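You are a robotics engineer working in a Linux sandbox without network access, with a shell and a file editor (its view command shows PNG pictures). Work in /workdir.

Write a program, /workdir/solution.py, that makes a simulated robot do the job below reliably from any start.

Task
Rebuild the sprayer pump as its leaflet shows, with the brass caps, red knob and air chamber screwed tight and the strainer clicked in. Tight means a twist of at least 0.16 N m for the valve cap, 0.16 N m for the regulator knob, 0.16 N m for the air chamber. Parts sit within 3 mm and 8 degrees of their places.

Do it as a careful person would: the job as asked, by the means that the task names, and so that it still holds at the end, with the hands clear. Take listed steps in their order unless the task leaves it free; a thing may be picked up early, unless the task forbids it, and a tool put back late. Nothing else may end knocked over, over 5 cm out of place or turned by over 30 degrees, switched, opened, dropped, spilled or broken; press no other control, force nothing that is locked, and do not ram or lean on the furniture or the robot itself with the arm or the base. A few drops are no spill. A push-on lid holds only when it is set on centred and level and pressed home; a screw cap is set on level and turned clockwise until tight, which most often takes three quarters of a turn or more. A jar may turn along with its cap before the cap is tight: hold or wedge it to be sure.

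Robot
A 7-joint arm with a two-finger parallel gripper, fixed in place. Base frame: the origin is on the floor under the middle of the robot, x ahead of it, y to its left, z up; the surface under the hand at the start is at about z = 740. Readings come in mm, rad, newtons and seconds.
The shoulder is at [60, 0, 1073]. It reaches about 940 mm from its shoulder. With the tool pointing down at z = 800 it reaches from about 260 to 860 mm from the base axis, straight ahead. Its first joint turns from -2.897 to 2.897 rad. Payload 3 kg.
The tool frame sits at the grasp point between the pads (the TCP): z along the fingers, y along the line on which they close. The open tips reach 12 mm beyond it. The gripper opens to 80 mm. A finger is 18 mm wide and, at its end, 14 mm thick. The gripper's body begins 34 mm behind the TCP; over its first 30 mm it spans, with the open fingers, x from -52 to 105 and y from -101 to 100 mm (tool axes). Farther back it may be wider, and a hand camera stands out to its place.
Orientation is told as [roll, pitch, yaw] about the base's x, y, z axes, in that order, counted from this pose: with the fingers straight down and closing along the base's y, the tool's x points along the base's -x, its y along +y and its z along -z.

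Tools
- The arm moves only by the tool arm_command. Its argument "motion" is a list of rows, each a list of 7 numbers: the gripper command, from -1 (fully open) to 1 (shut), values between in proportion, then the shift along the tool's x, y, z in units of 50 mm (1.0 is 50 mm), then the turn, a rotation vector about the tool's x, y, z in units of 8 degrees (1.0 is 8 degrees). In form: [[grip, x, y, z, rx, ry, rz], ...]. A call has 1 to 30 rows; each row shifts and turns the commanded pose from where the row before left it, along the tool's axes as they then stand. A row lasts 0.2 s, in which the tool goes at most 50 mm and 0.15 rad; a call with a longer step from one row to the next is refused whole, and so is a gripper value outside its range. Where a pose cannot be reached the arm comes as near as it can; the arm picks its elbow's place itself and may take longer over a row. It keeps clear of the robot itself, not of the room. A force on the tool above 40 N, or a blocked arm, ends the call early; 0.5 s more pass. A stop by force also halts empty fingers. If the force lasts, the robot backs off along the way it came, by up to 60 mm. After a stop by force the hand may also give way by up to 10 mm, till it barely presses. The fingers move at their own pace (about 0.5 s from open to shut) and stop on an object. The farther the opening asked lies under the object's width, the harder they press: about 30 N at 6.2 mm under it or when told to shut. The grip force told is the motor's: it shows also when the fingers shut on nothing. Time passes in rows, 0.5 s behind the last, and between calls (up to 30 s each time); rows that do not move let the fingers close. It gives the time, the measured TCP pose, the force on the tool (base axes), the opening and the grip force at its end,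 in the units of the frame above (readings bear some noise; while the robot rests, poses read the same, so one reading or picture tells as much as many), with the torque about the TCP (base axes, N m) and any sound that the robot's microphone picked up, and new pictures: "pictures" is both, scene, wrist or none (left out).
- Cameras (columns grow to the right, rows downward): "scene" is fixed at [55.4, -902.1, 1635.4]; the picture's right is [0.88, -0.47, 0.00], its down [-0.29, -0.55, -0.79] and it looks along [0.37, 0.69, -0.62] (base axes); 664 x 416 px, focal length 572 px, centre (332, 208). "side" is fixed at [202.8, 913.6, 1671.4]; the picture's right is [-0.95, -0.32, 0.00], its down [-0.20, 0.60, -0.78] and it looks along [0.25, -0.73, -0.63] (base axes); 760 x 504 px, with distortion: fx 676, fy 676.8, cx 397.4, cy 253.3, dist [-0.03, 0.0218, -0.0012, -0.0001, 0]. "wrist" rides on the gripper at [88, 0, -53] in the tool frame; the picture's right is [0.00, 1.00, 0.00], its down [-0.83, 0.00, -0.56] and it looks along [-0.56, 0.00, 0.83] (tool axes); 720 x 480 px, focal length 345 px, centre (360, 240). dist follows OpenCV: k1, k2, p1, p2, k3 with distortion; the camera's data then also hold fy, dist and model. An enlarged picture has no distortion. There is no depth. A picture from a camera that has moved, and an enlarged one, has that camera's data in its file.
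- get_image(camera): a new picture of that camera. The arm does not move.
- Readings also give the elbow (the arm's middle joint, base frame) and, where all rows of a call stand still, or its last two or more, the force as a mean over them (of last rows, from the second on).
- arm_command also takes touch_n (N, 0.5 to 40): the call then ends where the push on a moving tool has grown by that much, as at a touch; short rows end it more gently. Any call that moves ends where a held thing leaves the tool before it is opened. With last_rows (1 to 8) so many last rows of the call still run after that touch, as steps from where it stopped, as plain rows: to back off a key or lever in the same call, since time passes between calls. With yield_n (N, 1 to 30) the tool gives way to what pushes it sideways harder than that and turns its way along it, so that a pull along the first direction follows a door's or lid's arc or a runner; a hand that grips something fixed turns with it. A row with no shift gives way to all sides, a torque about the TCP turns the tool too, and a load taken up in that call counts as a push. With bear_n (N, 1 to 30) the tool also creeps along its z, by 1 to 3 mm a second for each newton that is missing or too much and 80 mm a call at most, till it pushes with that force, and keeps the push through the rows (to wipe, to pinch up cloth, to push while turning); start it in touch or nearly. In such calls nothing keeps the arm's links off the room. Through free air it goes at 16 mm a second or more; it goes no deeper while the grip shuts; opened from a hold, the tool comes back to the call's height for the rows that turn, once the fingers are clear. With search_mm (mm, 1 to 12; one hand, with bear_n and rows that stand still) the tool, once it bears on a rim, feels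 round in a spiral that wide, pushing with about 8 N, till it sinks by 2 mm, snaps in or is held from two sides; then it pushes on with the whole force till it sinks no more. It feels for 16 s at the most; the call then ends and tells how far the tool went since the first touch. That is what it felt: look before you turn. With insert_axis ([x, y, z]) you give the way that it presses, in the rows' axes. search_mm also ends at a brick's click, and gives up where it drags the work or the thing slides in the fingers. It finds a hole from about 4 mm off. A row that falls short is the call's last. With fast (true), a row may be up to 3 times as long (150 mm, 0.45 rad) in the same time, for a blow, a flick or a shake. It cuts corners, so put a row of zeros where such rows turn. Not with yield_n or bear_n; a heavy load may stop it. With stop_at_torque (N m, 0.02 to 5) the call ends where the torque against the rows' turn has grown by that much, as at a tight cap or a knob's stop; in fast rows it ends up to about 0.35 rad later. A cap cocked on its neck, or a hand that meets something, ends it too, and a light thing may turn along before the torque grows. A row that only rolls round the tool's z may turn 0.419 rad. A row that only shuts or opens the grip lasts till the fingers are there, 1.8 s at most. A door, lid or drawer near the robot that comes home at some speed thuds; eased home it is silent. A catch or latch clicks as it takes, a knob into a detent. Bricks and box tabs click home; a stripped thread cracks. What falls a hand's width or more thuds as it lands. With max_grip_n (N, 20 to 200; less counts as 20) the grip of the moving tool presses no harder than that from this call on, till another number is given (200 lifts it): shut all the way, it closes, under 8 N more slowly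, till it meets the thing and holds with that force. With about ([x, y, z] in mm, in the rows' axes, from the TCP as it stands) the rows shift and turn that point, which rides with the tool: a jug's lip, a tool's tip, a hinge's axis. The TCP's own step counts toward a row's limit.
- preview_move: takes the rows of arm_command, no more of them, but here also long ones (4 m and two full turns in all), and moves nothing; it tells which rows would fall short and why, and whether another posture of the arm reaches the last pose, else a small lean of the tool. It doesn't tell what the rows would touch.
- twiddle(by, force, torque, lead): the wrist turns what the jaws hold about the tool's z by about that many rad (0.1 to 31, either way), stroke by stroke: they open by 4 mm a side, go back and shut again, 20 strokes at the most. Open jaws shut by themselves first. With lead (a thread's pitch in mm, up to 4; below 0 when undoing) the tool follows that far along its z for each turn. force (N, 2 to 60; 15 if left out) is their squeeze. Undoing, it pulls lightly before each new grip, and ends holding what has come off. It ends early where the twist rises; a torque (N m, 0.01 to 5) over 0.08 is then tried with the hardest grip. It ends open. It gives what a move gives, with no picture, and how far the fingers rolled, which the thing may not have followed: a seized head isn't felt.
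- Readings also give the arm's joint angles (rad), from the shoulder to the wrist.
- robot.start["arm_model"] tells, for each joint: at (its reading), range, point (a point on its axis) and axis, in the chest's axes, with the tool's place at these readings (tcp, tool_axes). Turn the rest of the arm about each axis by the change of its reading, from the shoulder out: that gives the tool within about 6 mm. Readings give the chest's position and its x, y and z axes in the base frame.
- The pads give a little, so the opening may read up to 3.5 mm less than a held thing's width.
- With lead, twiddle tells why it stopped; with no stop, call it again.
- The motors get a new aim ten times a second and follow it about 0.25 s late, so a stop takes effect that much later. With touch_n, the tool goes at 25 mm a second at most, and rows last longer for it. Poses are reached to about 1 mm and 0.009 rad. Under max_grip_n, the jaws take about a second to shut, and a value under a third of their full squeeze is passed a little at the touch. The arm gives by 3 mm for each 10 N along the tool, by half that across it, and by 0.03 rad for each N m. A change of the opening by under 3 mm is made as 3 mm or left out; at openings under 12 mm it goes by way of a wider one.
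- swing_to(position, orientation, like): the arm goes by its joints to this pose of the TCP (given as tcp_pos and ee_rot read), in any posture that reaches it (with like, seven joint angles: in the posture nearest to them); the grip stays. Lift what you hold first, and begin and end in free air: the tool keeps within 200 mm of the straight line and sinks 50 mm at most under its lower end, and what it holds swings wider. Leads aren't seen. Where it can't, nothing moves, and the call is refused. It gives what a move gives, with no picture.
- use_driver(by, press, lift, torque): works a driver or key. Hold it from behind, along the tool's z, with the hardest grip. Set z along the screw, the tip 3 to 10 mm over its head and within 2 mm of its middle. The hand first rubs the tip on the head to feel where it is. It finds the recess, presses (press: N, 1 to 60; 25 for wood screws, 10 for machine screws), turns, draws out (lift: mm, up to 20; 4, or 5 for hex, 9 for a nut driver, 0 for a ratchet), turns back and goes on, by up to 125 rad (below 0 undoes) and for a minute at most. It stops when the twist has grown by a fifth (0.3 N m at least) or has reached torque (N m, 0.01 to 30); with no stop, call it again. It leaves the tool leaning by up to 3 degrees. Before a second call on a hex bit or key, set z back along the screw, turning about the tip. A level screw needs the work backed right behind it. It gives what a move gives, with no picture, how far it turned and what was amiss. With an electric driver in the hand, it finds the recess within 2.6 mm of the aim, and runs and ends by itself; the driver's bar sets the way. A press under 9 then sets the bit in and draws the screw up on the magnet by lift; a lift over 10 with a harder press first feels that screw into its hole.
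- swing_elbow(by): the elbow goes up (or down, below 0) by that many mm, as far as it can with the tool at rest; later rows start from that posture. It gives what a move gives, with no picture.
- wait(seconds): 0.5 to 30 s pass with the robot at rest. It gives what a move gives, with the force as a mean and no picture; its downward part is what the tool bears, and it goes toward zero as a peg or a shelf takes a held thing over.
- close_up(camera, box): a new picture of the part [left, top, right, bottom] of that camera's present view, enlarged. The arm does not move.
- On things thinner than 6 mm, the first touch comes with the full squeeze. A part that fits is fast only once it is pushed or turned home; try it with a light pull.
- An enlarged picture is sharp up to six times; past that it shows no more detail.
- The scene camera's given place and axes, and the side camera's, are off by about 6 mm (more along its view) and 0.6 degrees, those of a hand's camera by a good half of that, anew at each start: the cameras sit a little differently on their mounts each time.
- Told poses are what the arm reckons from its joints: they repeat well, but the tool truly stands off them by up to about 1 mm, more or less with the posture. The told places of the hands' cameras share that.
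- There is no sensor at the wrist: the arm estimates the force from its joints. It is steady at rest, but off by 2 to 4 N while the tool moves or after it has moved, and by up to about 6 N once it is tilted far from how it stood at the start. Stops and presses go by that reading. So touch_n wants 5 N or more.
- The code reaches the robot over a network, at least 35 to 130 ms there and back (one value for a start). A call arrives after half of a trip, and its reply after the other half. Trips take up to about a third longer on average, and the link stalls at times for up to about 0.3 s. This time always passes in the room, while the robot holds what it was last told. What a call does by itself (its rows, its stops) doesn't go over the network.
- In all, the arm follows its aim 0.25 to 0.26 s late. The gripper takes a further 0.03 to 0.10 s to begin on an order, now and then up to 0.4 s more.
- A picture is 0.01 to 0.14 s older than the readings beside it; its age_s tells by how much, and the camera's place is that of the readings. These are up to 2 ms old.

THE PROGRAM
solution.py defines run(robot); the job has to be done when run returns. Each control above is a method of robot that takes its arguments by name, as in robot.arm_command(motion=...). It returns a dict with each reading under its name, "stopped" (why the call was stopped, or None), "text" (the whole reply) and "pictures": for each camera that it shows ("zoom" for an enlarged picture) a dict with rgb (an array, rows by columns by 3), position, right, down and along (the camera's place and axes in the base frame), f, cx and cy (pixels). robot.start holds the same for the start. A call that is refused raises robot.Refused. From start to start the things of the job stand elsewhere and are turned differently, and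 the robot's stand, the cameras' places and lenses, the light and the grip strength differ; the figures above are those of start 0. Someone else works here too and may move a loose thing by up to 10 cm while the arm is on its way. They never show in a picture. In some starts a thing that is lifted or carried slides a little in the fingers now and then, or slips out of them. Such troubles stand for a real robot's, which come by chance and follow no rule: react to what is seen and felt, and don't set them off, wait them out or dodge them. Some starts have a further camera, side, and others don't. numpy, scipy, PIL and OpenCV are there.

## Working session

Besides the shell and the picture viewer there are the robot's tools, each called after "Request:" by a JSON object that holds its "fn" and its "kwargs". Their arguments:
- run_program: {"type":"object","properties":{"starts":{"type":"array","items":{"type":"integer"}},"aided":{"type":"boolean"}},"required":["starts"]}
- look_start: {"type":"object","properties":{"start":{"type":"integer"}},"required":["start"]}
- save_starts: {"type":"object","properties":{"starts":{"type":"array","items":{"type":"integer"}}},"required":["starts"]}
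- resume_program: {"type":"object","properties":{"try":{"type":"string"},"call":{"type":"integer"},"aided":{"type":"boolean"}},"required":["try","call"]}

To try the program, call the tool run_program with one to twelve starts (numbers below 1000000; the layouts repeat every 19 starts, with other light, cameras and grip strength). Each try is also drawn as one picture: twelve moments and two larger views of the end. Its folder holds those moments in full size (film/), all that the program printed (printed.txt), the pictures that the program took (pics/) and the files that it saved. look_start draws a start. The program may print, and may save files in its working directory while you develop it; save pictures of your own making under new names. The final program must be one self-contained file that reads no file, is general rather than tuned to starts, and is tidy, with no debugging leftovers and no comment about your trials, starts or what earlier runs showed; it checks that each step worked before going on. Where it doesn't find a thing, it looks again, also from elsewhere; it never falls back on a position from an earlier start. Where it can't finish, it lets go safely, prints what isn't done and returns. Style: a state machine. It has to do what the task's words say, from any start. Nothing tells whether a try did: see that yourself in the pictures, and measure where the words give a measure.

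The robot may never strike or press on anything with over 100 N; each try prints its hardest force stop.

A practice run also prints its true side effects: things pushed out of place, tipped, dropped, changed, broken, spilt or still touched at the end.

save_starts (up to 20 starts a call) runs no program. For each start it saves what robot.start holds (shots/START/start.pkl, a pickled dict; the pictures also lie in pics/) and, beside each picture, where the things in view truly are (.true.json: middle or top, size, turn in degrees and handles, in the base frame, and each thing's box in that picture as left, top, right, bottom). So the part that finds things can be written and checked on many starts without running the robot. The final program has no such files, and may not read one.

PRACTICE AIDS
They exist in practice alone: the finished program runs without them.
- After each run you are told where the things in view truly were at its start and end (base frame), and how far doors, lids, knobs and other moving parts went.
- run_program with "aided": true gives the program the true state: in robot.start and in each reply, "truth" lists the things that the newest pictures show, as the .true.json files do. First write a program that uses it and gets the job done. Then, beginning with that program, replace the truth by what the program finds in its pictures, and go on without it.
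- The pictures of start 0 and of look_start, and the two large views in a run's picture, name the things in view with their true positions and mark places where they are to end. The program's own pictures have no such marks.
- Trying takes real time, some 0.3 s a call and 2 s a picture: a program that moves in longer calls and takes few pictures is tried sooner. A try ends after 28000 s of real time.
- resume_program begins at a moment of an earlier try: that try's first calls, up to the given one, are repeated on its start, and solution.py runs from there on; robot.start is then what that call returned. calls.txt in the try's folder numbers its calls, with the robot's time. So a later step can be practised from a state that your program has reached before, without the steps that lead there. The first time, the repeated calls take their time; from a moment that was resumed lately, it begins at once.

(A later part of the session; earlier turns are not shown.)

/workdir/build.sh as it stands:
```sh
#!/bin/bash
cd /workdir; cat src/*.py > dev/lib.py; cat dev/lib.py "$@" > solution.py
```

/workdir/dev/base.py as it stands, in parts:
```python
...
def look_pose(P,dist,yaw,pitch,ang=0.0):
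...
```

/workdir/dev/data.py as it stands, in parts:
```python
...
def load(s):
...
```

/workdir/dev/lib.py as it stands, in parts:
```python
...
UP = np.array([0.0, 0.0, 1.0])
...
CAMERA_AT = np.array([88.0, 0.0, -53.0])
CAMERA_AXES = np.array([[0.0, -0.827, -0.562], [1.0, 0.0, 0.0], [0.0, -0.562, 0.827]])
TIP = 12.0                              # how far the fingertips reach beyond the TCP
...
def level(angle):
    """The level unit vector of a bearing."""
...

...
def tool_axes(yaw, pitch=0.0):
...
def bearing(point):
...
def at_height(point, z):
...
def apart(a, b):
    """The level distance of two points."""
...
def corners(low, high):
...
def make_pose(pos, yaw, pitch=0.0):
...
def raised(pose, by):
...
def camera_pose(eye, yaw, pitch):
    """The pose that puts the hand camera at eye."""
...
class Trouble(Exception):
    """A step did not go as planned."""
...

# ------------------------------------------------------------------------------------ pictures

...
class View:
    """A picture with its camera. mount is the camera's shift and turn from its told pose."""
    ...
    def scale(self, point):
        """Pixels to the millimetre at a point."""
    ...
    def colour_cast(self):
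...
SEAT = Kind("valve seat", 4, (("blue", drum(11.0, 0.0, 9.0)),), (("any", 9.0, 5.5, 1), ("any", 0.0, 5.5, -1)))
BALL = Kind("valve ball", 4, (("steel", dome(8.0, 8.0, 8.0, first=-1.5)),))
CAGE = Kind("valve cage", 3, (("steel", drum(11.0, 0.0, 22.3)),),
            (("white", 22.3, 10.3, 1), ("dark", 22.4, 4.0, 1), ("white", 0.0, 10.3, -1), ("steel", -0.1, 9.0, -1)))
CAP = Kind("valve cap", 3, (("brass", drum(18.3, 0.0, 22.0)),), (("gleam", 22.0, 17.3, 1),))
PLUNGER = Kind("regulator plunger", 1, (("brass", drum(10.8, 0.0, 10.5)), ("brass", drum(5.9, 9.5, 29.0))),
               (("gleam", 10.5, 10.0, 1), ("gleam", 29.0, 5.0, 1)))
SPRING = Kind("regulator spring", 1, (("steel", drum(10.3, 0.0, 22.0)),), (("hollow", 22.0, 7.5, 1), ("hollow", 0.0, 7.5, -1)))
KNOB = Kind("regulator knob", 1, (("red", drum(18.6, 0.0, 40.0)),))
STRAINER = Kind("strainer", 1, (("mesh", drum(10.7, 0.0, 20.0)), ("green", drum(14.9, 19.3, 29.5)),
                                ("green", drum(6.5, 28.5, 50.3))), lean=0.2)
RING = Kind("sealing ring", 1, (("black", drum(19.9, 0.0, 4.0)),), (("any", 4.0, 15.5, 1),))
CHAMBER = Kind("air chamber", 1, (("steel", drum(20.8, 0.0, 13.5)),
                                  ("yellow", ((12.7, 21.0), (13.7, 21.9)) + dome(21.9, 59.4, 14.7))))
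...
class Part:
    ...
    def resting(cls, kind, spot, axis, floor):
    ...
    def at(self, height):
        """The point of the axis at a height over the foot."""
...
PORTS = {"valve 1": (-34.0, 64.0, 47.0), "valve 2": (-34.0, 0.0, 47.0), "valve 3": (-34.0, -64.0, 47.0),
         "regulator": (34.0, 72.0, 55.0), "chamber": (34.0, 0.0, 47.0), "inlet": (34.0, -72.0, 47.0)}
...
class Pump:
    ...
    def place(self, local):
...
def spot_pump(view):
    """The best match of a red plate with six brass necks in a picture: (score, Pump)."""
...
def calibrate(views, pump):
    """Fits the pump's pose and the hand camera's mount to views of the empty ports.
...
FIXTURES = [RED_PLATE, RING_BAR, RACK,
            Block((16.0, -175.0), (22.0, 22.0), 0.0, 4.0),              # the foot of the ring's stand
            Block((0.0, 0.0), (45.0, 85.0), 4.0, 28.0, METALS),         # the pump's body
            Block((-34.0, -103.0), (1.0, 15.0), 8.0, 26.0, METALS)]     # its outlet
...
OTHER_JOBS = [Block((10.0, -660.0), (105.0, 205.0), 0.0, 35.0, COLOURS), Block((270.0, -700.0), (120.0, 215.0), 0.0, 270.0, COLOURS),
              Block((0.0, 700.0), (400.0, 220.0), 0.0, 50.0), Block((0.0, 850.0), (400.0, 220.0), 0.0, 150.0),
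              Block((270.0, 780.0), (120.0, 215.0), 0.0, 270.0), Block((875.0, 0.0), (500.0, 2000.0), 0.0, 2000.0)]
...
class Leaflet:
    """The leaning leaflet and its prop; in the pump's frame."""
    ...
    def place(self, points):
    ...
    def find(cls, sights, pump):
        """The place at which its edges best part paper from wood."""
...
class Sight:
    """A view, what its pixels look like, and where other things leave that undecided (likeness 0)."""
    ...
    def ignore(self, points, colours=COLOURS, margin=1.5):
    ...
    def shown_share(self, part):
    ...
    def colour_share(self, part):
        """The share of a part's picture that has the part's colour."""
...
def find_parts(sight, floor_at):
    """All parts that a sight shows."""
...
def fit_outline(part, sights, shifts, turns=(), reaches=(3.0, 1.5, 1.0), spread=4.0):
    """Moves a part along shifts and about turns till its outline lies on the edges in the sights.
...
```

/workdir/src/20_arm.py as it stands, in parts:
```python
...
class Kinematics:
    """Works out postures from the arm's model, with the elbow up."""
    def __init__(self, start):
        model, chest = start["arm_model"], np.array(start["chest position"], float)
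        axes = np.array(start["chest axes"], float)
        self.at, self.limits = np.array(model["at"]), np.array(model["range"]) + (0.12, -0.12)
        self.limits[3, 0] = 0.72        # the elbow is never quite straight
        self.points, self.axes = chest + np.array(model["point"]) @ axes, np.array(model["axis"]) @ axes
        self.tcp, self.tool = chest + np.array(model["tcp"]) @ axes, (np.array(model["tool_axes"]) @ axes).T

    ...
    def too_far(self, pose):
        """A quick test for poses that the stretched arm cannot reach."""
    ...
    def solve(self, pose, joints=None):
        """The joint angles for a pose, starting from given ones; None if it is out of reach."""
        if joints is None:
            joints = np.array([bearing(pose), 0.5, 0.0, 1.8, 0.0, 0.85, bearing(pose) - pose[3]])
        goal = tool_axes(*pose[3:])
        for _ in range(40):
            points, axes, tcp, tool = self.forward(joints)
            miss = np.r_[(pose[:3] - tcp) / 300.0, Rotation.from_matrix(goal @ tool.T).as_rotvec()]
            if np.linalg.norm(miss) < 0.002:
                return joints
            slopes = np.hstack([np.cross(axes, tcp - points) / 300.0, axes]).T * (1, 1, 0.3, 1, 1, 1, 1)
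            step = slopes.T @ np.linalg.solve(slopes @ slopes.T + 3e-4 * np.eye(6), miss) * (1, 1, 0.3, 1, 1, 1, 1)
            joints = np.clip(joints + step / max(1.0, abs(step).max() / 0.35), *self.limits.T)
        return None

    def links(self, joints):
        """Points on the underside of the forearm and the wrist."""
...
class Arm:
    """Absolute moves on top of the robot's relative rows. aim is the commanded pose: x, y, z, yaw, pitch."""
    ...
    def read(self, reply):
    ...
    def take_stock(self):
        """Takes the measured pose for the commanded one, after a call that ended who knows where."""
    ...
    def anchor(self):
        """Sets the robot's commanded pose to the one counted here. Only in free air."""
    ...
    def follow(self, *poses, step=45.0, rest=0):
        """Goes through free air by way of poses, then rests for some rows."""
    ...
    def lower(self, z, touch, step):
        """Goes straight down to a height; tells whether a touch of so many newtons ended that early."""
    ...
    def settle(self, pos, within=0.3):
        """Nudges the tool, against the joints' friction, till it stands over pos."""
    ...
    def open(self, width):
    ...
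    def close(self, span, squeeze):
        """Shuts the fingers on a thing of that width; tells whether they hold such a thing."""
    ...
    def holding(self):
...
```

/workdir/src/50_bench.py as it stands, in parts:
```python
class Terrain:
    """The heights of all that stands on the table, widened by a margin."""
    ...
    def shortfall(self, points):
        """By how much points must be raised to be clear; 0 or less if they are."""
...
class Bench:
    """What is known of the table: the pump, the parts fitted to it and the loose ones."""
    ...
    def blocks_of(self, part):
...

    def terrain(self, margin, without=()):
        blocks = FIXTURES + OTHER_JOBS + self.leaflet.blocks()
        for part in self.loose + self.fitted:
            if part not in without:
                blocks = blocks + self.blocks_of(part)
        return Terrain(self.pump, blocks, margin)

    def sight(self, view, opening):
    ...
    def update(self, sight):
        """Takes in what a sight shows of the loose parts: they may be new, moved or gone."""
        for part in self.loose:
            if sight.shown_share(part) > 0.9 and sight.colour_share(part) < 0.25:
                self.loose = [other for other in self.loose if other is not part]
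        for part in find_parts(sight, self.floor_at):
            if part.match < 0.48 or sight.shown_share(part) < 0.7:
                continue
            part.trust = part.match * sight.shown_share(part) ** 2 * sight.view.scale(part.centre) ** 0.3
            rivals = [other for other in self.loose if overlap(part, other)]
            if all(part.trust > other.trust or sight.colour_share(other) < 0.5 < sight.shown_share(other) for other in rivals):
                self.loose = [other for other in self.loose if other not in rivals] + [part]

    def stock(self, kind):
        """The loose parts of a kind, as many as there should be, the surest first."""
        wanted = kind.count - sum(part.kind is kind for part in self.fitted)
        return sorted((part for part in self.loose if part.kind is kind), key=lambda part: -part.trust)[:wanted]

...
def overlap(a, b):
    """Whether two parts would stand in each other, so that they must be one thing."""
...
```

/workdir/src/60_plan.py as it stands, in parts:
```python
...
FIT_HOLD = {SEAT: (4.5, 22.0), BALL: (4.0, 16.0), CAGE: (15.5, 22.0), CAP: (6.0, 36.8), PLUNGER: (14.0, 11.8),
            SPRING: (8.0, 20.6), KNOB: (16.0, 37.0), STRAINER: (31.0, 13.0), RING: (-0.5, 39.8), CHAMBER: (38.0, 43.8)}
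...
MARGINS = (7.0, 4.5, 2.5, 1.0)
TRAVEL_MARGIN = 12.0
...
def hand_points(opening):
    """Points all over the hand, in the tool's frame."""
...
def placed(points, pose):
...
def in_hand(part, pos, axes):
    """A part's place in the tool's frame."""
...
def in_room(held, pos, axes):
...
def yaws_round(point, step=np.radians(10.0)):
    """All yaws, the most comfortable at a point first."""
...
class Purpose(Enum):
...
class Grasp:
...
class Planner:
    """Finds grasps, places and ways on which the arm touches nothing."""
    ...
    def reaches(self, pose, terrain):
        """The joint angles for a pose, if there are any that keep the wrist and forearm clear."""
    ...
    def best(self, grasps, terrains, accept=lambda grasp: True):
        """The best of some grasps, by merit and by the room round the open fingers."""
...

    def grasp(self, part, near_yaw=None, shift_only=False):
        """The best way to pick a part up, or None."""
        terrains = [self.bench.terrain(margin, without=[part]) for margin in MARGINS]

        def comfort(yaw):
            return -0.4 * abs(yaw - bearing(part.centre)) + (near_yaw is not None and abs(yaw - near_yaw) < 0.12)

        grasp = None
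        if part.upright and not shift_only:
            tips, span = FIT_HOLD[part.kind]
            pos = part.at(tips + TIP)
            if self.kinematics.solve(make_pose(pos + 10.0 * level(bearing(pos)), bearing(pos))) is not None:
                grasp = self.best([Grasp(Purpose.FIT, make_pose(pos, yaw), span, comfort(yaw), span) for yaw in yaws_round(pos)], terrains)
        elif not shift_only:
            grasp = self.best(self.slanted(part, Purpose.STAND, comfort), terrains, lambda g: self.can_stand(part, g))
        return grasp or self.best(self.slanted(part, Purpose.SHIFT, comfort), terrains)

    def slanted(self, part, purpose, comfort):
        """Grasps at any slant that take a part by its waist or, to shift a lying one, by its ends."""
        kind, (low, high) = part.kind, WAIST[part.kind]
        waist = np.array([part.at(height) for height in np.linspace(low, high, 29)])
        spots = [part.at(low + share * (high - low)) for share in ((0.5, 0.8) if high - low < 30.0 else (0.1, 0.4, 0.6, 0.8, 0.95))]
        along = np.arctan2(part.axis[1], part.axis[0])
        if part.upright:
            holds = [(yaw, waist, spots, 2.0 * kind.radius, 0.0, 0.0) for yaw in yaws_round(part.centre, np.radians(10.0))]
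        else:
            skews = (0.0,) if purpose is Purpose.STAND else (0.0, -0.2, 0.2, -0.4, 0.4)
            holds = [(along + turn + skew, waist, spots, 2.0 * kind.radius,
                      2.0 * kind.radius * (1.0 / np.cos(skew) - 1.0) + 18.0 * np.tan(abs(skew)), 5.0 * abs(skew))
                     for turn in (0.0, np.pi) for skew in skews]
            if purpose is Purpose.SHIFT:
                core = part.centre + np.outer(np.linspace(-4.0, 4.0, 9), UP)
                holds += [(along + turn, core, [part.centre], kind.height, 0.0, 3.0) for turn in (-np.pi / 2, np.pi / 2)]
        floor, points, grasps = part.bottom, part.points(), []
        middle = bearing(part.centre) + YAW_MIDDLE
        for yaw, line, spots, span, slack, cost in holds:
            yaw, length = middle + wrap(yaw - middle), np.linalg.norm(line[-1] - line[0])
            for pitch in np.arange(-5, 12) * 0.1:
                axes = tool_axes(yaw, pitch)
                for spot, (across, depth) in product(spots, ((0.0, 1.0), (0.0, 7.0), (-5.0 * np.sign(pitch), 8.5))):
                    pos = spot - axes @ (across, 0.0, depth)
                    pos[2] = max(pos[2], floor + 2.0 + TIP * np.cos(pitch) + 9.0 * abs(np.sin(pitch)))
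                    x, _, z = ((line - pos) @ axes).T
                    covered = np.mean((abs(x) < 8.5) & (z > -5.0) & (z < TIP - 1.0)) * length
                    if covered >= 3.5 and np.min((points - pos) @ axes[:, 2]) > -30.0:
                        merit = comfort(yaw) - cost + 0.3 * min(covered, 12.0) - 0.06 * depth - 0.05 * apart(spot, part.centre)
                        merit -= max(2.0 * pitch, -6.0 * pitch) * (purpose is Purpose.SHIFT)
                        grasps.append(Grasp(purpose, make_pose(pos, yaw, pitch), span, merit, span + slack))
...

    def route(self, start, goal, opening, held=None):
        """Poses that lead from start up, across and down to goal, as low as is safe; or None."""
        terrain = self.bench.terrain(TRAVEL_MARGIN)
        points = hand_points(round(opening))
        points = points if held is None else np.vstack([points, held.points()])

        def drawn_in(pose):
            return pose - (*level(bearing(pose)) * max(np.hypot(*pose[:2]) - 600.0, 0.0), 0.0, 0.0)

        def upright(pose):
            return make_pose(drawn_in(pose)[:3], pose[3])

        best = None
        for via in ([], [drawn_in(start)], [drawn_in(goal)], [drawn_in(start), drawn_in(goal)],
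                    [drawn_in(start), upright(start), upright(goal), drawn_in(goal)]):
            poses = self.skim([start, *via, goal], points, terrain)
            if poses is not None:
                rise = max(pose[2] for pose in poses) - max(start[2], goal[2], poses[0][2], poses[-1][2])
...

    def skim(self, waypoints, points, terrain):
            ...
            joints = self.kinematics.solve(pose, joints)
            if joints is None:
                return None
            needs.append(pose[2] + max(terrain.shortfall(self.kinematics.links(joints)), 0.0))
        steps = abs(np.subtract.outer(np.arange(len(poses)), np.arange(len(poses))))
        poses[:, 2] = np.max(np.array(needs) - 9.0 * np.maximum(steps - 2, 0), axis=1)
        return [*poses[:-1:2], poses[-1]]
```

View /workdir/pics/m1.png

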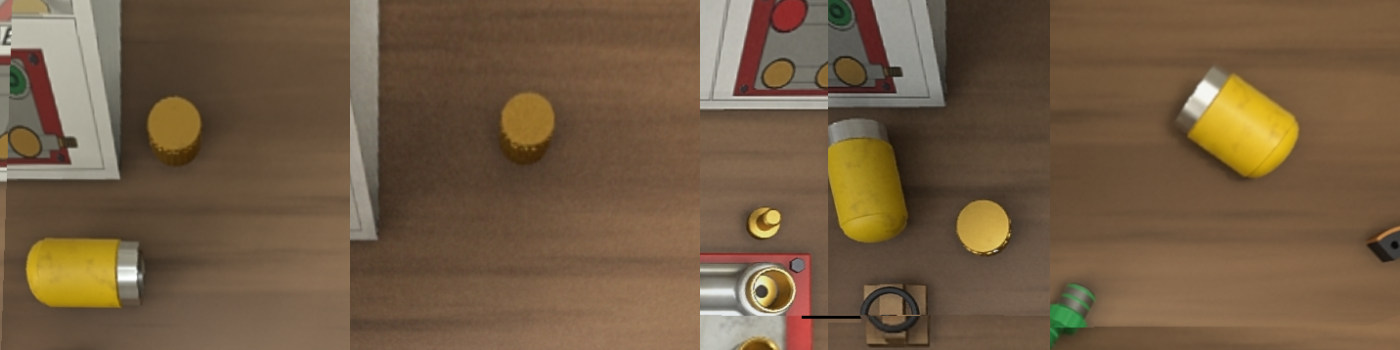

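```bash
cd /workdir && python - <<'EOF'
s=open('src/20_arm.py').read()
s=s.replace("self.limits[3, 0] = 0.72 ","self.limits[3, 0] = 0.62 ").replace("> 713.0","> 716.5").replace("+ (0.12, -0.12)","+ (0.06, -0.06)")
s=s.replace('''        if joints is None:
            joints = np.array([bearing(pose), 0.5, 0.0, 1.8, 0.0, 0.85, bearing(pose) - pose[3]])
''','''        if joints is None:
            level_tool = make_pose(pose[:3] - 0.25 * apart(pose, self.points[0]) * level(bearing(pose)) + UP * 60.0, pose[3])
            joints = np.array([bearing(pose), 0.3, 0.0, 2.0, 0.0, 0.85, bearing(pose) - pose[3]])
            for share in (0.0, 0.5):
                joints = self.approach(level_tool + share * (pose - level_tool), joints, 5)[0]
        joints, reached = self.approach(pose, joints, 30)
        return joints if reached else None

    def approach(self, pose, joints, rounds):
''')
s=s.replace("for _ in range(40):","for _ in range(rounds):").replace("< 0.002:\n                return joints\n","< 0.002:\n                return joints, True\n").replace("*self.limits.T)\n        return None","*self.limits.T)\n        return joints, False")
s=s.replace('''            slopes = np.hstack([np.cross(axes, tcp - points) / 300.0, axes]).T * (1, 1, 0.3, 1, 1, 1, 1)
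            step = slopes.T @ np.linalg.solve(slopes @ slopes.T + 3e-4 * np.eye(6), miss) * (1, 1, 0.3, 1, 1, 1, 1)
''','''            ease = np.where(np.min(abs(joints[:, None] - self.limits), axis=1) < 1e-6, 0.2, 1.0) * (1, 1, 0.3, 1, 1, 1, 1)
            slopes = np.hstack([np.cross(axes, tcp - points) / 300.0, axes]).T * ease
            step = slopes.T @ np.linalg.solve(slopes @ slopes.T + 1e-4 * np.eye(6), miss) * ease
''')
open('src/20_arm.py','w').write(s)

s=open('src/60_plan.py').read()
s=s.replace("(0.0, 7.0), (-5.0 * np.sign(pitch), 8.5))","(0.0, 7.0), (-5.0 * np.sign(pitch), 8.5), (3.0 * np.sign(pitch), 9.5))")
s=s.replace("core, [part.centre], kind.height","core, [part.centre, part.centre + 3.0 * UP], kind.height")
s=s.replace('''    def grasp(self, part, near_yaw=None, shift_only=False):
        """The best way to pick a part up, or None."""
        terrains = [self.bench.terrain(margin, without=[part]) for margin in MARGINS]
''','''    def grasp(self, part, near_yaw=None, shift_only=False, without=()):
        """The best way to pick a part up, or None."""
        terrains = [self.bench.terrain(margin, [part, *without]) for margin in MARGINS]
''')
s=s.replace('''    def slanted(self''','''    def blockers(self, part):
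        """The loose parts that must go before a part can be picked up, the nearest first."""
        others = sorted((other for other in self.bench.loose if other is not part), key=lambda o: apart(o.centre, part.centre))
        for other in others[:5]:
            if self.grasp(part, without=[other]) is not None:
                return [other]
        grasp = self.grasp(part, without=others)
        if grasp is None:
            return []
        points = np.vstack([placed(hand_points(grasp.opening), grasp.pose), self.kinematics.links(self.kinematics.solve(grasp.pose))])
        return [other for other in others if Terrain(self.bench.pump, self.bench.blocks_of(other), MARGINS[1]).shortfall(points) > 0]

    def slanted(self''')
s=s.replace('''    def route(self''','''    def look_pose(self, spot, yaw, opening, height=180.0, slant=0.0):
        """A pose from which the hand camera looks down on a spot, as nearly from above as it can."""
        terrain = self.bench.terrain(TRAVEL_MARGIN)
        back = -level(bearing(spot))
        stances = [(yaw, 0.3), (yaw, 0.6), (bearing(spot), 0.3), (bearing(spot) + np.pi, 0.6), (bearing(spot), 0.0)]
        for aside, rise, (yaw, pitch) in product((0.0, 45.0, 90.0, 140.0), (0.0, 50.0, 100.0), stances):
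            eye = spot + back * aside - level(yaw) * slant + UP * (height + rise)
            pose = camera_pose(eye, yaw, pitch)
            x, y, z = (spot - eye) @ tool_axes(yaw, pitch) @ CAMERA_AXES
            if (abs(x) < 0.6 * z and -0.42 * z < y < 0.05 * z and not self.kinematics.too_far(pose - (*back * 12.0, 0, 0))
                    and terrain.shortfall(placed(hand_points(round(opening)), pose)) <= 0 and self.reaches(pose, terrain) is not None):
                return pose
        raise Trouble("there is no place to look from")

    def route(self''')
open('src/60_plan.py','w').write(s)

s=open('src/50_bench.py').read()
a=s.index('        for part in self.loose:\n            if sight.shown_share'); b=s.index('    def stock')
s=s[:a]+'''        self.loose = [part for part in self.loose if sight.shown_share(part) < 0.9 or sight.colour_share(part) > 0.25]
        for part in self.loose:
            if sight.shown_share(part) < 0.7:
                sight.ignore(part.points())
        for part in find_parts(sight, self.floor_at):
            if part.match < 0.48 or sight.shown_share(part) < 0.7:
                continue
            part.trust = part.match * sight.shown_share(part) ** 2 * sight.view.scale(part.centre) ** 0.3
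            rivals = [other for other in self.loose if overlap(part, other)]
            if all(part.trust > other.trust or sight.colour_share(other) < 0.5 < sight.shown_share(other) for other in rivals):
                self.swap(rivals, [part])

    def swap(self, old, new=()):
        self.loose = [part for part in self.loose if part not in old] + list(new)

'''+s[b:]
open('src/50_bench.py','w').write(s)
EOF
cat > src/70_job.py <<'EOF'

# ------------------------------------------------------------------------------------- the job

VALVES = ("valve 1", "valve 2", "valve 3")
STEPS = ([(SEAT, port) for port in (*VALVES, "regulator")] + [(BALL, port) for port in (*VALVES, "regulator")]
         + [(CAGE, port) for port in VALVES] + [(CAP, port) for port in VALVES]
         + [(PLUNGER, "regulator"), (SPRING, "regulator"), (KNOB, "regulator"), (STRAINER, "inlet"),
            (RING, "chamber"), (CHAMBER, "chamber")])
# The height of each kind's foot over the table once it is fitted.
HOME = {SEAT: 22.2, BALL: 28.3, CAGE: 31.2, CAP: 38.0, PLUNGER: 44.3, SPRING: 54.8, KNOB: 42.0, STRAINER: 27.5,
        RING: 36.0, CHAMBER: 40.0}
SCREWED = (CAP, KNOB, CHAMBER)
# Camera places (pump's frame), yaws and pitches.
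PORT_VIEWS = (((-70.0, 0.0, 200.0), 0.0, 0.0), ((20.0, -75.0, 240.0), 1.5, 0.5), ((-10.0, 0.0, 290.0), 0.0, 0.3),
              ((20.0, 75.0, 240.0), -1.5, 0.5))
TABLE_VIEWS = (((-5.0, 300.0, 330.0), 0.0), ((-5.0, 20.0, 330.0), 0.0), ((-5.0, -270.0, 330.0), 0.0),
               ((-200.0, -270.0, 380.0), 0.38), ((-200.0, 20.0, 380.0), 0.38), ((-200.0, 300.0, 380.0), 0.38))


class State(Enum):
    FIND_PUMP = auto()
    SURVEY = auto()
    CHOOSE = auto()
    EXAMINE = auto()
    PICK = auto()
    PUT_DOWN = auto()
    INSERT = auto()
    FASTEN = auto()
    CHECK = auto()
    RECOVER = auto()
    LEAVE = auto()
    END = auto()


class Job:
    """The state machine: each state is a method that gives the next state."""

    def __init__(self, robot):
        self.robot, self.arm, self.kinematics = robot, Arm(robot), Kinematics(robot.start)
        self.mount, self.cast = np.zeros(6), View(robot.start["pictures"]["wrist"]).colour_cast()
        self.bench = self.planner = None
        self.todo, self.setbacks = list(STEPS), 0
        self.part = self.grasp = self.held = None
        self.in_the_way = False

    def run(self):
        state = State.FIND_PUMP
        while state is not State.END:
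            try:
                state = getattr(self, state.name.lower())()
            except (Trouble, self.robot.Refused) as trouble:
                print(f"{state.name.lower()}: {trouble}")
                self.setbacks += 1
                state = State.END if state is State.LEAVE else State.LEAVE if self.setbacks > 6 else State.RECOVER
        for kind, port in self.todo:
            print(f"not done: {kind.name} at the {port} port")

    # ---- looking and moving

    def picture(self):
        return View(self.robot.get_image(camera="wrist")["pictures"]["wrist"], self.mount, self.cast)

    def zoom(self, points, margin=0.0):
        """An enlarged picture of some points and what lies within a margin round them."""
        eye = self.arm.pos + self.arm.axes @ (CAMERA_AT + CAMERA_AXES @ self.mount[:3])
        seen = (points - eye) @ self.arm.axes @ CAMERA_AXES
        wide = self.robot.start["pictures"]["wrist"]
        pixels = (wide["cx"], wide["cy"]) + wide["f"] * seen[:, :2] / seen[:, 2:]
        pad, size = wide["f"] * margin / seen[:, 2].mean(), np.array(np.shape(wide["rgb"])[1::-1])
        low = np.clip(pixels.min(axis=0) - pad, 0, size - 40)
        high = np.clip(pixels.max(axis=0) + pad, low + 40, size)
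        reply = self.robot.close_up(camera="wrist", box=[int(v) for v in (*low, *high)])
        return View(reply["pictures"]["zoom"], self.mount, self.cast)

    def travel(self, goal, opening=None, rest=2):
        """Goes to a pose over everything in the way."""
        arm = self.arm
        poses = self.planner.route(arm.aim, goal, max(arm.opening, opening or 0.0), self.held)
        if poses is None:
            raise Trouble("there is no free way")
        step = 45.0 if self.held is None else 30.0
        if poses[0][2] > arm.aim[2] + 1.0:
            arm.follow(poses[0], step=25.0)
        arm.width = arm.width if opening is None else opening
        if poses[-1][2] > goal[2] + 1.0:
            arm.follow(*poses, step=step, rest=1)
            arm.follow(goal, step=20.0, rest=rest)
        else:
            arm.follow(*poses, goal, step=step, rest=rest)

    def look_at(self, spot, yaw=None, **options):
        yaw = bearing(spot) + np.clip(self.arm.aim[3] - bearing(spot), -1.6, 3.2) if yaw is None else yaw
        self.travel(self.planner.look_pose(spot, yaw, self.arm.width, **options))

    def hover(self, eye, yaw, pitch):
        """Takes the camera to a place high over the table, drawn in as far as the reach demands."""
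        pose = camera_pose(eye, yaw, pitch)
        while self.kinematics.solve(pose + (*level(bearing(pose)) * 15.0, 0.0, 0.0)) is None:
            pose[:3] -= 10.0 * level(bearing(pose))
        return pose

    # ---- the states

    def find_pump(self):
        arm, pictures = self.arm, self.robot.start["pictures"]
        score, pump = max((spot_pump(View(pictures[name])) for name in ("wrist", "scene")), key=lambda found: found[0])
        arm.follow(raised(arm.aim, max(1000.0 - arm.aim[2], 1.0)))
        arm.anchor()
        self.bench = Bench(pump)
        self.planner = Planner(self.kinematics, self.bench)
        views = []
        for eye, yaw, pitch in PORT_VIEWS:
            self.travel(self.hover(pump.place(eye), bearing(pump.origin) + yaw, pitch), 80.0)
            views.append(self.zoom(pump.place(corners((-65.0, -105.0, 20.0), (65.0, 105.0, 55.0)))))
        self.bench.pump, self.mount, agree = calibrate(views, pump)
        if agree < 0.7:
            raise Trouble("the pump's ports are not where they seemed")
        return State.SURVEY

    def survey(self):
        bench, views = self.bench, []
        for eye, pitch in TABLE_VIEWS:
            self.travel(self.hover(bench.pump.place(eye), bench.pump.heading, pitch), 80.0)
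            views.append(self.picture())
        bench.leaflet = Leaflet.find([Sight(view, 80.0) for view in views[:3]], bench.pump)
        for view in views:
            bench.update(bench.sight(view, 80.0))
        return State.CHOOSE

    def choose(self):
        """Takes on the easiest part of the kind that is due, or else something that is in its way."""
        if not self.todo:
            return State.LEAVE
        kind, _ = self.todo[0]
        stock = self.bench.stock(kind)
        if not stock:
            self.setbacks += 1
            print(f"no {kind.name} in sight")
            return State.SURVEY if self.setbacks < 4 else State.LEAVE
        options = [(grasp, part) for part in stock if (grasp := self.planner.grasp(part))]
        self.in_the_way = not options
        if not options:
            blockers = [blocker for part in stock for blocker in self.planner.blockers(part)]
            options = [(grasp, part) for part in blockers if (grasp := self.planner.grasp(part, shift_only=True))]
        if not options:
            raise Trouble(f"no {kind.name} can be got at")
        self.grasp, self.part = max(options, key=lambda o: (o[0].purpose is Purpose.FIT, o[0].merit + o[1].trust))
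        return State.EXAMINE

    def examine(self):
        """Looks at the chosen part and its neighbours from close by, and plans the grasp anew."""
        bench, guess = self.bench, self.part
        self.arm.width = 60.0
        self.look_at(guess.centre, self.grasp.pose[3])
        bench.update(bench.sight(self.picture(), self.arm.opening))
        self.top_sight = bench.sight(self.zoom(guess.points(), 22.0), self.arm.opening)
        found = [part for part in find_parts(self.top_sight, bench.floor_at) if part.match > 0.45 and overlap(part, guess)]
        bench.swap([part for part in bench.loose if overlap(part, guess)])
        if not found:
            print(f"the {guess.kind.name} is not where it was")
            return State.CHOOSE
        self.part = replace(found[0], trust=found[0].match * 1.5)
        bench.swap([], [self.part])
        self.grasp = self.planner.grasp(self.part, self.grasp.pose[3], self.in_the_way)
        return State.PICK if self.grasp and (self.part.kind is guess.kind or self.in_the_way) else State.CHOOSE

    def pick(self):
        arm, bench, part, grasp = self.arm, self.bench, self.part, self.grasp
        clear = bench.terrain(4.0).shortfall(placed(hand_points(grasp.opening), grasp.pose))
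        above = max(clear, part.points()[:, 2].max() - grasp.pose[2] + TIP + 6.0)
        self.travel(raised(grasp.pose, above), grasp.opening)
        sight = bench.sight(self.zoom(part.points(), 12.0), arm.opening)
        if sight.shown_share(part) > 0.4 and sight.colour_share(part) < 0.4:
            print(f"the {part.kind.name} has been moved")
            return State.EXAMINE
        self.note("pre", sight)
        arm.follow(raised(grasp.pose, min(above, 14.0)), step=12.0, rest=1) if above < 14.0 else None
        if arm.lower(grasp.pose[2] + 3.0, 9.0, 5.0):
            raise Trouble("the fingers have met something")
        arm.follow(arm.aim, rest=1)
        arm.settle(grasp.pose[:3])
        arm.follow(raised(arm.aim, grasp.pose[2] - arm.pos[2]), rest=1)
        if not arm.close(grasp.span, 2.5 if part.kind is RING else 7.0):
            raise Trouble(f"the fingers hold no {part.kind.name} ({arm.opening})")
        self.held = in_hand(part, arm.pos, arm.axes)
        self.held.centre[1] = 0.0
        bench.swap([part])
        self.note("held")
        arm.follow(raised(arm.aim, 12.0), step=6.0, rest=1)
        self.note("lifted")
        return State.INSERT if grasp.purpose is Purpose.FIT else State.PUT_DOWN

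    def put_down(self):
        arm = self.arm
        pose = self.planner.put_down(self.held, self.grasp.purpose, arm.aim)
        self.travel(raised(pose, 8.0))
        self.note("down")
        arm.lower(pose[2] - 0.5, 6.0, 1.5)
        self.part = in_room(self.held, arm.pos, arm.axes)
        if self.grasp.purpose is Purpose.STAND:
            self.part = Part.resting(self.part.kind, self.part.centre, UP, self.bench.pump.origin[2])
        self.part.trust = 1.0
        self.release(self.grasp.opening + 2.0)
        self.bench.swap([], [self.part])
        return State.CHOOSE

    def release(self, width):
        arm, top = self.arm, in_room(self.held, self.arm.pos, self.arm.axes).points()[:, 2].max()
        arm.open(width)
        self.held = None
        arm.follow(raised(arm.aim, max(top + TIP + 8.0 - arm.pos[2], 8.0)), step=10.0)

    def insert(self):
        arm, bench, (kind, port) = self.arm, self.bench, self.todo[0]
        rim, floor = bench.pump.rim(port), bench.pump.origin[2]
        entry = max([rim[2]] + [part.at(part.kind.height)[2] for part in bench.fitted if apart(part.centre, rim) < 10.0])
        tips = FIT_HOLD[kind][0]
        last = max(floor + HOME[kind], rim[2] + 1.0 - tips) if kind in (SEAT, BALL, CAGE) else floor + HOME[kind]
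        offset = self.held.at(0.0)

        def pose_for(foot, yaw):
            return make_pose(at_height(rim, foot) - tool_axes(yaw) @ offset, yaw)

        terrains = [Terrain(bench.pump, [block for block in bench.blocks() if apart(block.middle, PORTS[port]) > 5.0], margin) for margin in MARGINS]
        span = self.grasp.span
        stance = self.planner.best([Grasp(Purpose.FIT, pose_for(last, yaw), span, -0.4 * abs(yaw - arm.aim[3]) - 0.3 * abs(yaw - bearing(rim)), span)
                                    for yaw in yaws_round(rim)], terrains)
        if stance is None:
            raise Trouble(f"there is no room at the {port} port")
        yaw = stance.pose[3]
        self.travel(pose_for(entry + 13.0, yaw), rest=1)
        self.note("over")
        arm.follow(pose_for(entry + 2.5, yaw), step=4.0, rest=2)
        arm.settle(pose_for(entry, yaw)[:3], 0.25)
        self.note("settled")
        goal = pose_for(last, yaw)[2] - (arm.pos[2] - arm.aim[2])
        touched = arm.lower(goal - (3.0 if kind in SCREWED + (STRAINER,) else 0.0), 25.0 if kind is STRAINER else 6.0, 1.5)
        self.note(f"in {touched} foot {arm.pos[2] - offset[2] - floor:.1f}")
        if kind in SCREWED:
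            return State.FASTEN
        self.release(span + 6.0)
        return State.CHECK

    def fasten(self):
        arm = self.arm
        self.held, arm.span = None, None
        for _ in range(2):
            reply = arm.read(self.robot.twiddle(by=14.0, force=20.0, torque=0.25, lead=2.0))
            self.note("twiddle")
            if reply["stopped"]:
                break
        arm.take_stock()
        arm.width = arm.opening + 4.0
        arm.follow(raised(arm.aim, 45.0), step=10.0)
        arm.aim[4] = 0.0
        arm.anchor()
        return State.CHECK

    def check(self):
        bench, (kind, port) = self.bench, self.todo[0]
        part = Part.resting(kind, bench.pump.rim(port), UP, bench.pump.origin[2] + HOME[kind])
        bench.fitted.append(part)
        self.look_at(part.at(kind.height), height=140.0)
        self.check_view = self.zoom(part.points(), 10.0)
        self.note("check")
        self.todo.pop(0)
        self.setbacks = 0
        return State.CHOOSE

    def recover(self):
        arm = self.arm
        if self.held is not None and arm.holding():
            return State.PUT_DOWN
        self.held, arm.span = None, None
        arm.open(max(arm.opening + 8.0, 30.0))
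        arm.follow(raised(arm.aim, 60.0), step=15.0)
        arm.anchor()
        return State.SURVEY

    def leave(self):
        self.look_at(self.bench.pump.origin, height=300.0)
        return State.END

    def note(self, *what):
        pass


def run(robot):
    Job(robot).run()
EOF
python - <<'EOF'
s=open('/workdir/src/50_bench.py').read()
s=s.replace('''    def terrain(self, margin, without=()):
        blocks = FIXTURES + OTHER_JOBS + self.leaflet.blocks()
        for part in self.loose + self.fitted:
            if part not in without:
                blocks = blocks + self.blocks_of(part)
        return Terrain(self.pump, blocks, margin)
''','''    def blocks(self, without=()):
        parts = [block for part in self.loose + self.fitted if part not in without for block in self.blocks_of(part)]
        return FIXTURES + OTHER_JOBS + self.leaflet.blocks() + parts

    def terrain(self, margin, without=()):
        return Terrain(self.pump, self.blocks(without), margin)
''')
open('/workdir/src/50_bench.py','w').write(s)
EOF
cat > dev/log.py <<'EOF'

# ---- dev hooks
import pickle, traceback, time as _t
_LOG=open('log.txt','w'); _REC=[]
def L(*a): _LOG.write(' '.join(str(x) for x in a)+'\n'); _LOG.flush()
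_print=print
def print(*a): L('!!',*a); _print(*a)
def R(x,n=1): return np.round(np.asarray(x,float),n).tolist()
class Spy:
    def __init__(s,r): s.r=r; s.start=r.start; s.Refused=r.Refused; s.n=0; s.truth=[]
    def __getattr__(s,name):
        def call(**k):
            rep=getattr(s.r,name)(**k); s.n+=1
            if rep.get('pictures'): s.truth=rep.get('truth') or []
            if rep.get('stopped') or name=='twiddle' or 'sound' in rep['text'].lower(): L(f'  #{s.n} {name}',{a:b for a,b in rep.items() if a not in ('text','pictures','truth','joint angles','elbow','chest position','chest axes','time_s')})
            return rep
        return call
def _near(job,kind,c):
    T=[t for t in job.robot.truth if t['name']==kind.name]
    return min(T,key=lambda t:np.linalg.norm(np.array(t['centre'])-c)) if T else None
def _note(self,what,sight=None):
    arm=self.arm; s=f'#{self.robot.n} {what} pos{R(arm.pos)} o{arm.opening} F{R(arm.force,0)}'
    if what=='pre':
        q,ag=fit_outline(self.part,[self.top_sight,sight],np.eye(3),[UP] if self.part.lying else []); t=_near(self,q.kind,q.centre)
        s=f'#{self.robot.n} pre {self.grasp.purpose.name} at{R(self.part.centre)} m{self.part.match:.2f} yaw{self.grasp.pose[3]-bearing(arm.pos):.1f} p{self.grasp.pose[4]:.1f} 2view{R(q.centre-self.part.centre)} {ag:.2f} truth{t and R(np.array(t["centre"])-self.part.centre)}'
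    if what in ('lifted','over','down'):
        p=in_room(self.held,arm.pos,arm.axes); v=self.zoom(p.points(),8.0); S=Sight(v,arm.opening); t=_near(self,p.kind,p.centre)
        q,ag=fit_outline(p,[S],arm.axes.T[[0,2]],spread=1.0)
        s+=f' fit{R((q.centre-p.centre)@arm.axes)} {ag:.2f} truth{t and (R((np.array(t["centre"])-p.centre)@arm.axes),t["tilt"])}'
        _REC.append(dict(what=what,n=self.robot.n,kind=p.kind.name,pic=v.picture,mount=self.mount,cast=self.cast,pos=arm.pos,axes=arm.axes,opening=arm.opening,centre=p.centre,axis=p.axis,truth=t))
    if what=='check':
        p=self.bench.fitted[-1]; t=_near(self,p.kind,p.centre); s=f'#{self.robot.n} check {self.todo[0][1]} truth{t and (R(np.array(t["centre"])-p.centre),t["tilt"])}'
        _REC.append(dict(what=what,n=self.robot.n,kind=p.kind.name,pic=self.check_view.picture,mount=self.mount,cast=self.cast,opening=arm.opening,centre=p.centre,axis=p.axis,truth=t))
    if what not in ('held','settled'): L(f'{arm.reply["time_s"]:.0f}s',(self.part.kind.name.split()[-1] if self.part else ''),s)
Job.note=_note
def run(robot):
    job=Job(Spy(robot))
    try: job.run()
    except Exception: print(traceback.format_exc()[-900:])
    pickle.dump(dict(rec=_REC,pump=job.bench and (job.bench.pump.origin,job.bench.pump.heading)),open('rec.pkl','wb'))
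EOF
./build.sh dev/log.py; cd dev; timeout 500 python t10.py 3 5 6 12 > /tmp/a.txt 2>&1 & cd /workdir/dev; timeout 500 python t10.py 1 7 17 18 15 > /tmp/b.txt 2>&1; wait; cat /tmp/a.txt /tmp/b.txt
```

```text
3 7s 0 [] ball:SH r775 -0.6/-0.2>-0.6/-0.20/h15 | cage:SH r842 -0.3/-0.3>-0.3/-0.30/h16 | cap:NONE@[ 195. -248.]r856 | chamber:SH r740 -1.2/0.0>-0.6/0.00/h31
5 2s 0 [] cage:SH r807 -1.0/-0.1>-1.0/-0.10/h20 | spring:SH r884 3.0/0.7>2.5/0.70/h17 | chamber:SH r893 3.2/0.8>3.6/0.80/h27
6 2s -1 ['valve ball'] ball:SH r739 0.1/0.1>0.1/0.10/h17
12 3s 0 [] cap:SH r871 -2.4/0.9>2.5/0.90/h22 | knob:SH r874 2.7/0.6>2.5/0.60/h25
1 2s 0 [] cage:SH r813 -1.0/-0.3>-1.0/-0.30/h16
7 5s 0 [] seat:SH r790 0.1/0.0>-0.3/0.00/h14 | ball:SH r830 0.1/-0.2>0.1/-0.20/h16 | ball:SH r810 0.4/-0.1>0.4/-0.10/h15 | ball:SH r858 -2.4/0.7>-2.4/0.70/h17 | cage:SH r790 0.1/0.0>0.1/0.00/h14 | cap:SH r876 2.9/0.6>2.9/0.60/h17 | spring:SH r804 0.1/-0.1>-0.3/-0.10/h15
17 8s 0 [] ball:SH r849 -2.4/0.5>-2.0/0.50/h17 | cage:SH r722 0.3/0.1>1.8/0.10/h21 | cage:SH r694 -0.1/0.0>0.1/0.00/h21 | cap:SH r808 0.1/-0.1>0.4/-0.10/h15 | strainer:SH r718 -0.2/0.0>0.1/0.00/h17
18 2s 0 [] cage:SH r837 2.5/0.3>2.5/0.30/h15 | cage:SH r794 0.1/0.0>-0.3/0.00/h13
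15 2s -1 ['valve ball'] chamber:SH r721 0.1/0.0>0.1/0.00/h23
```

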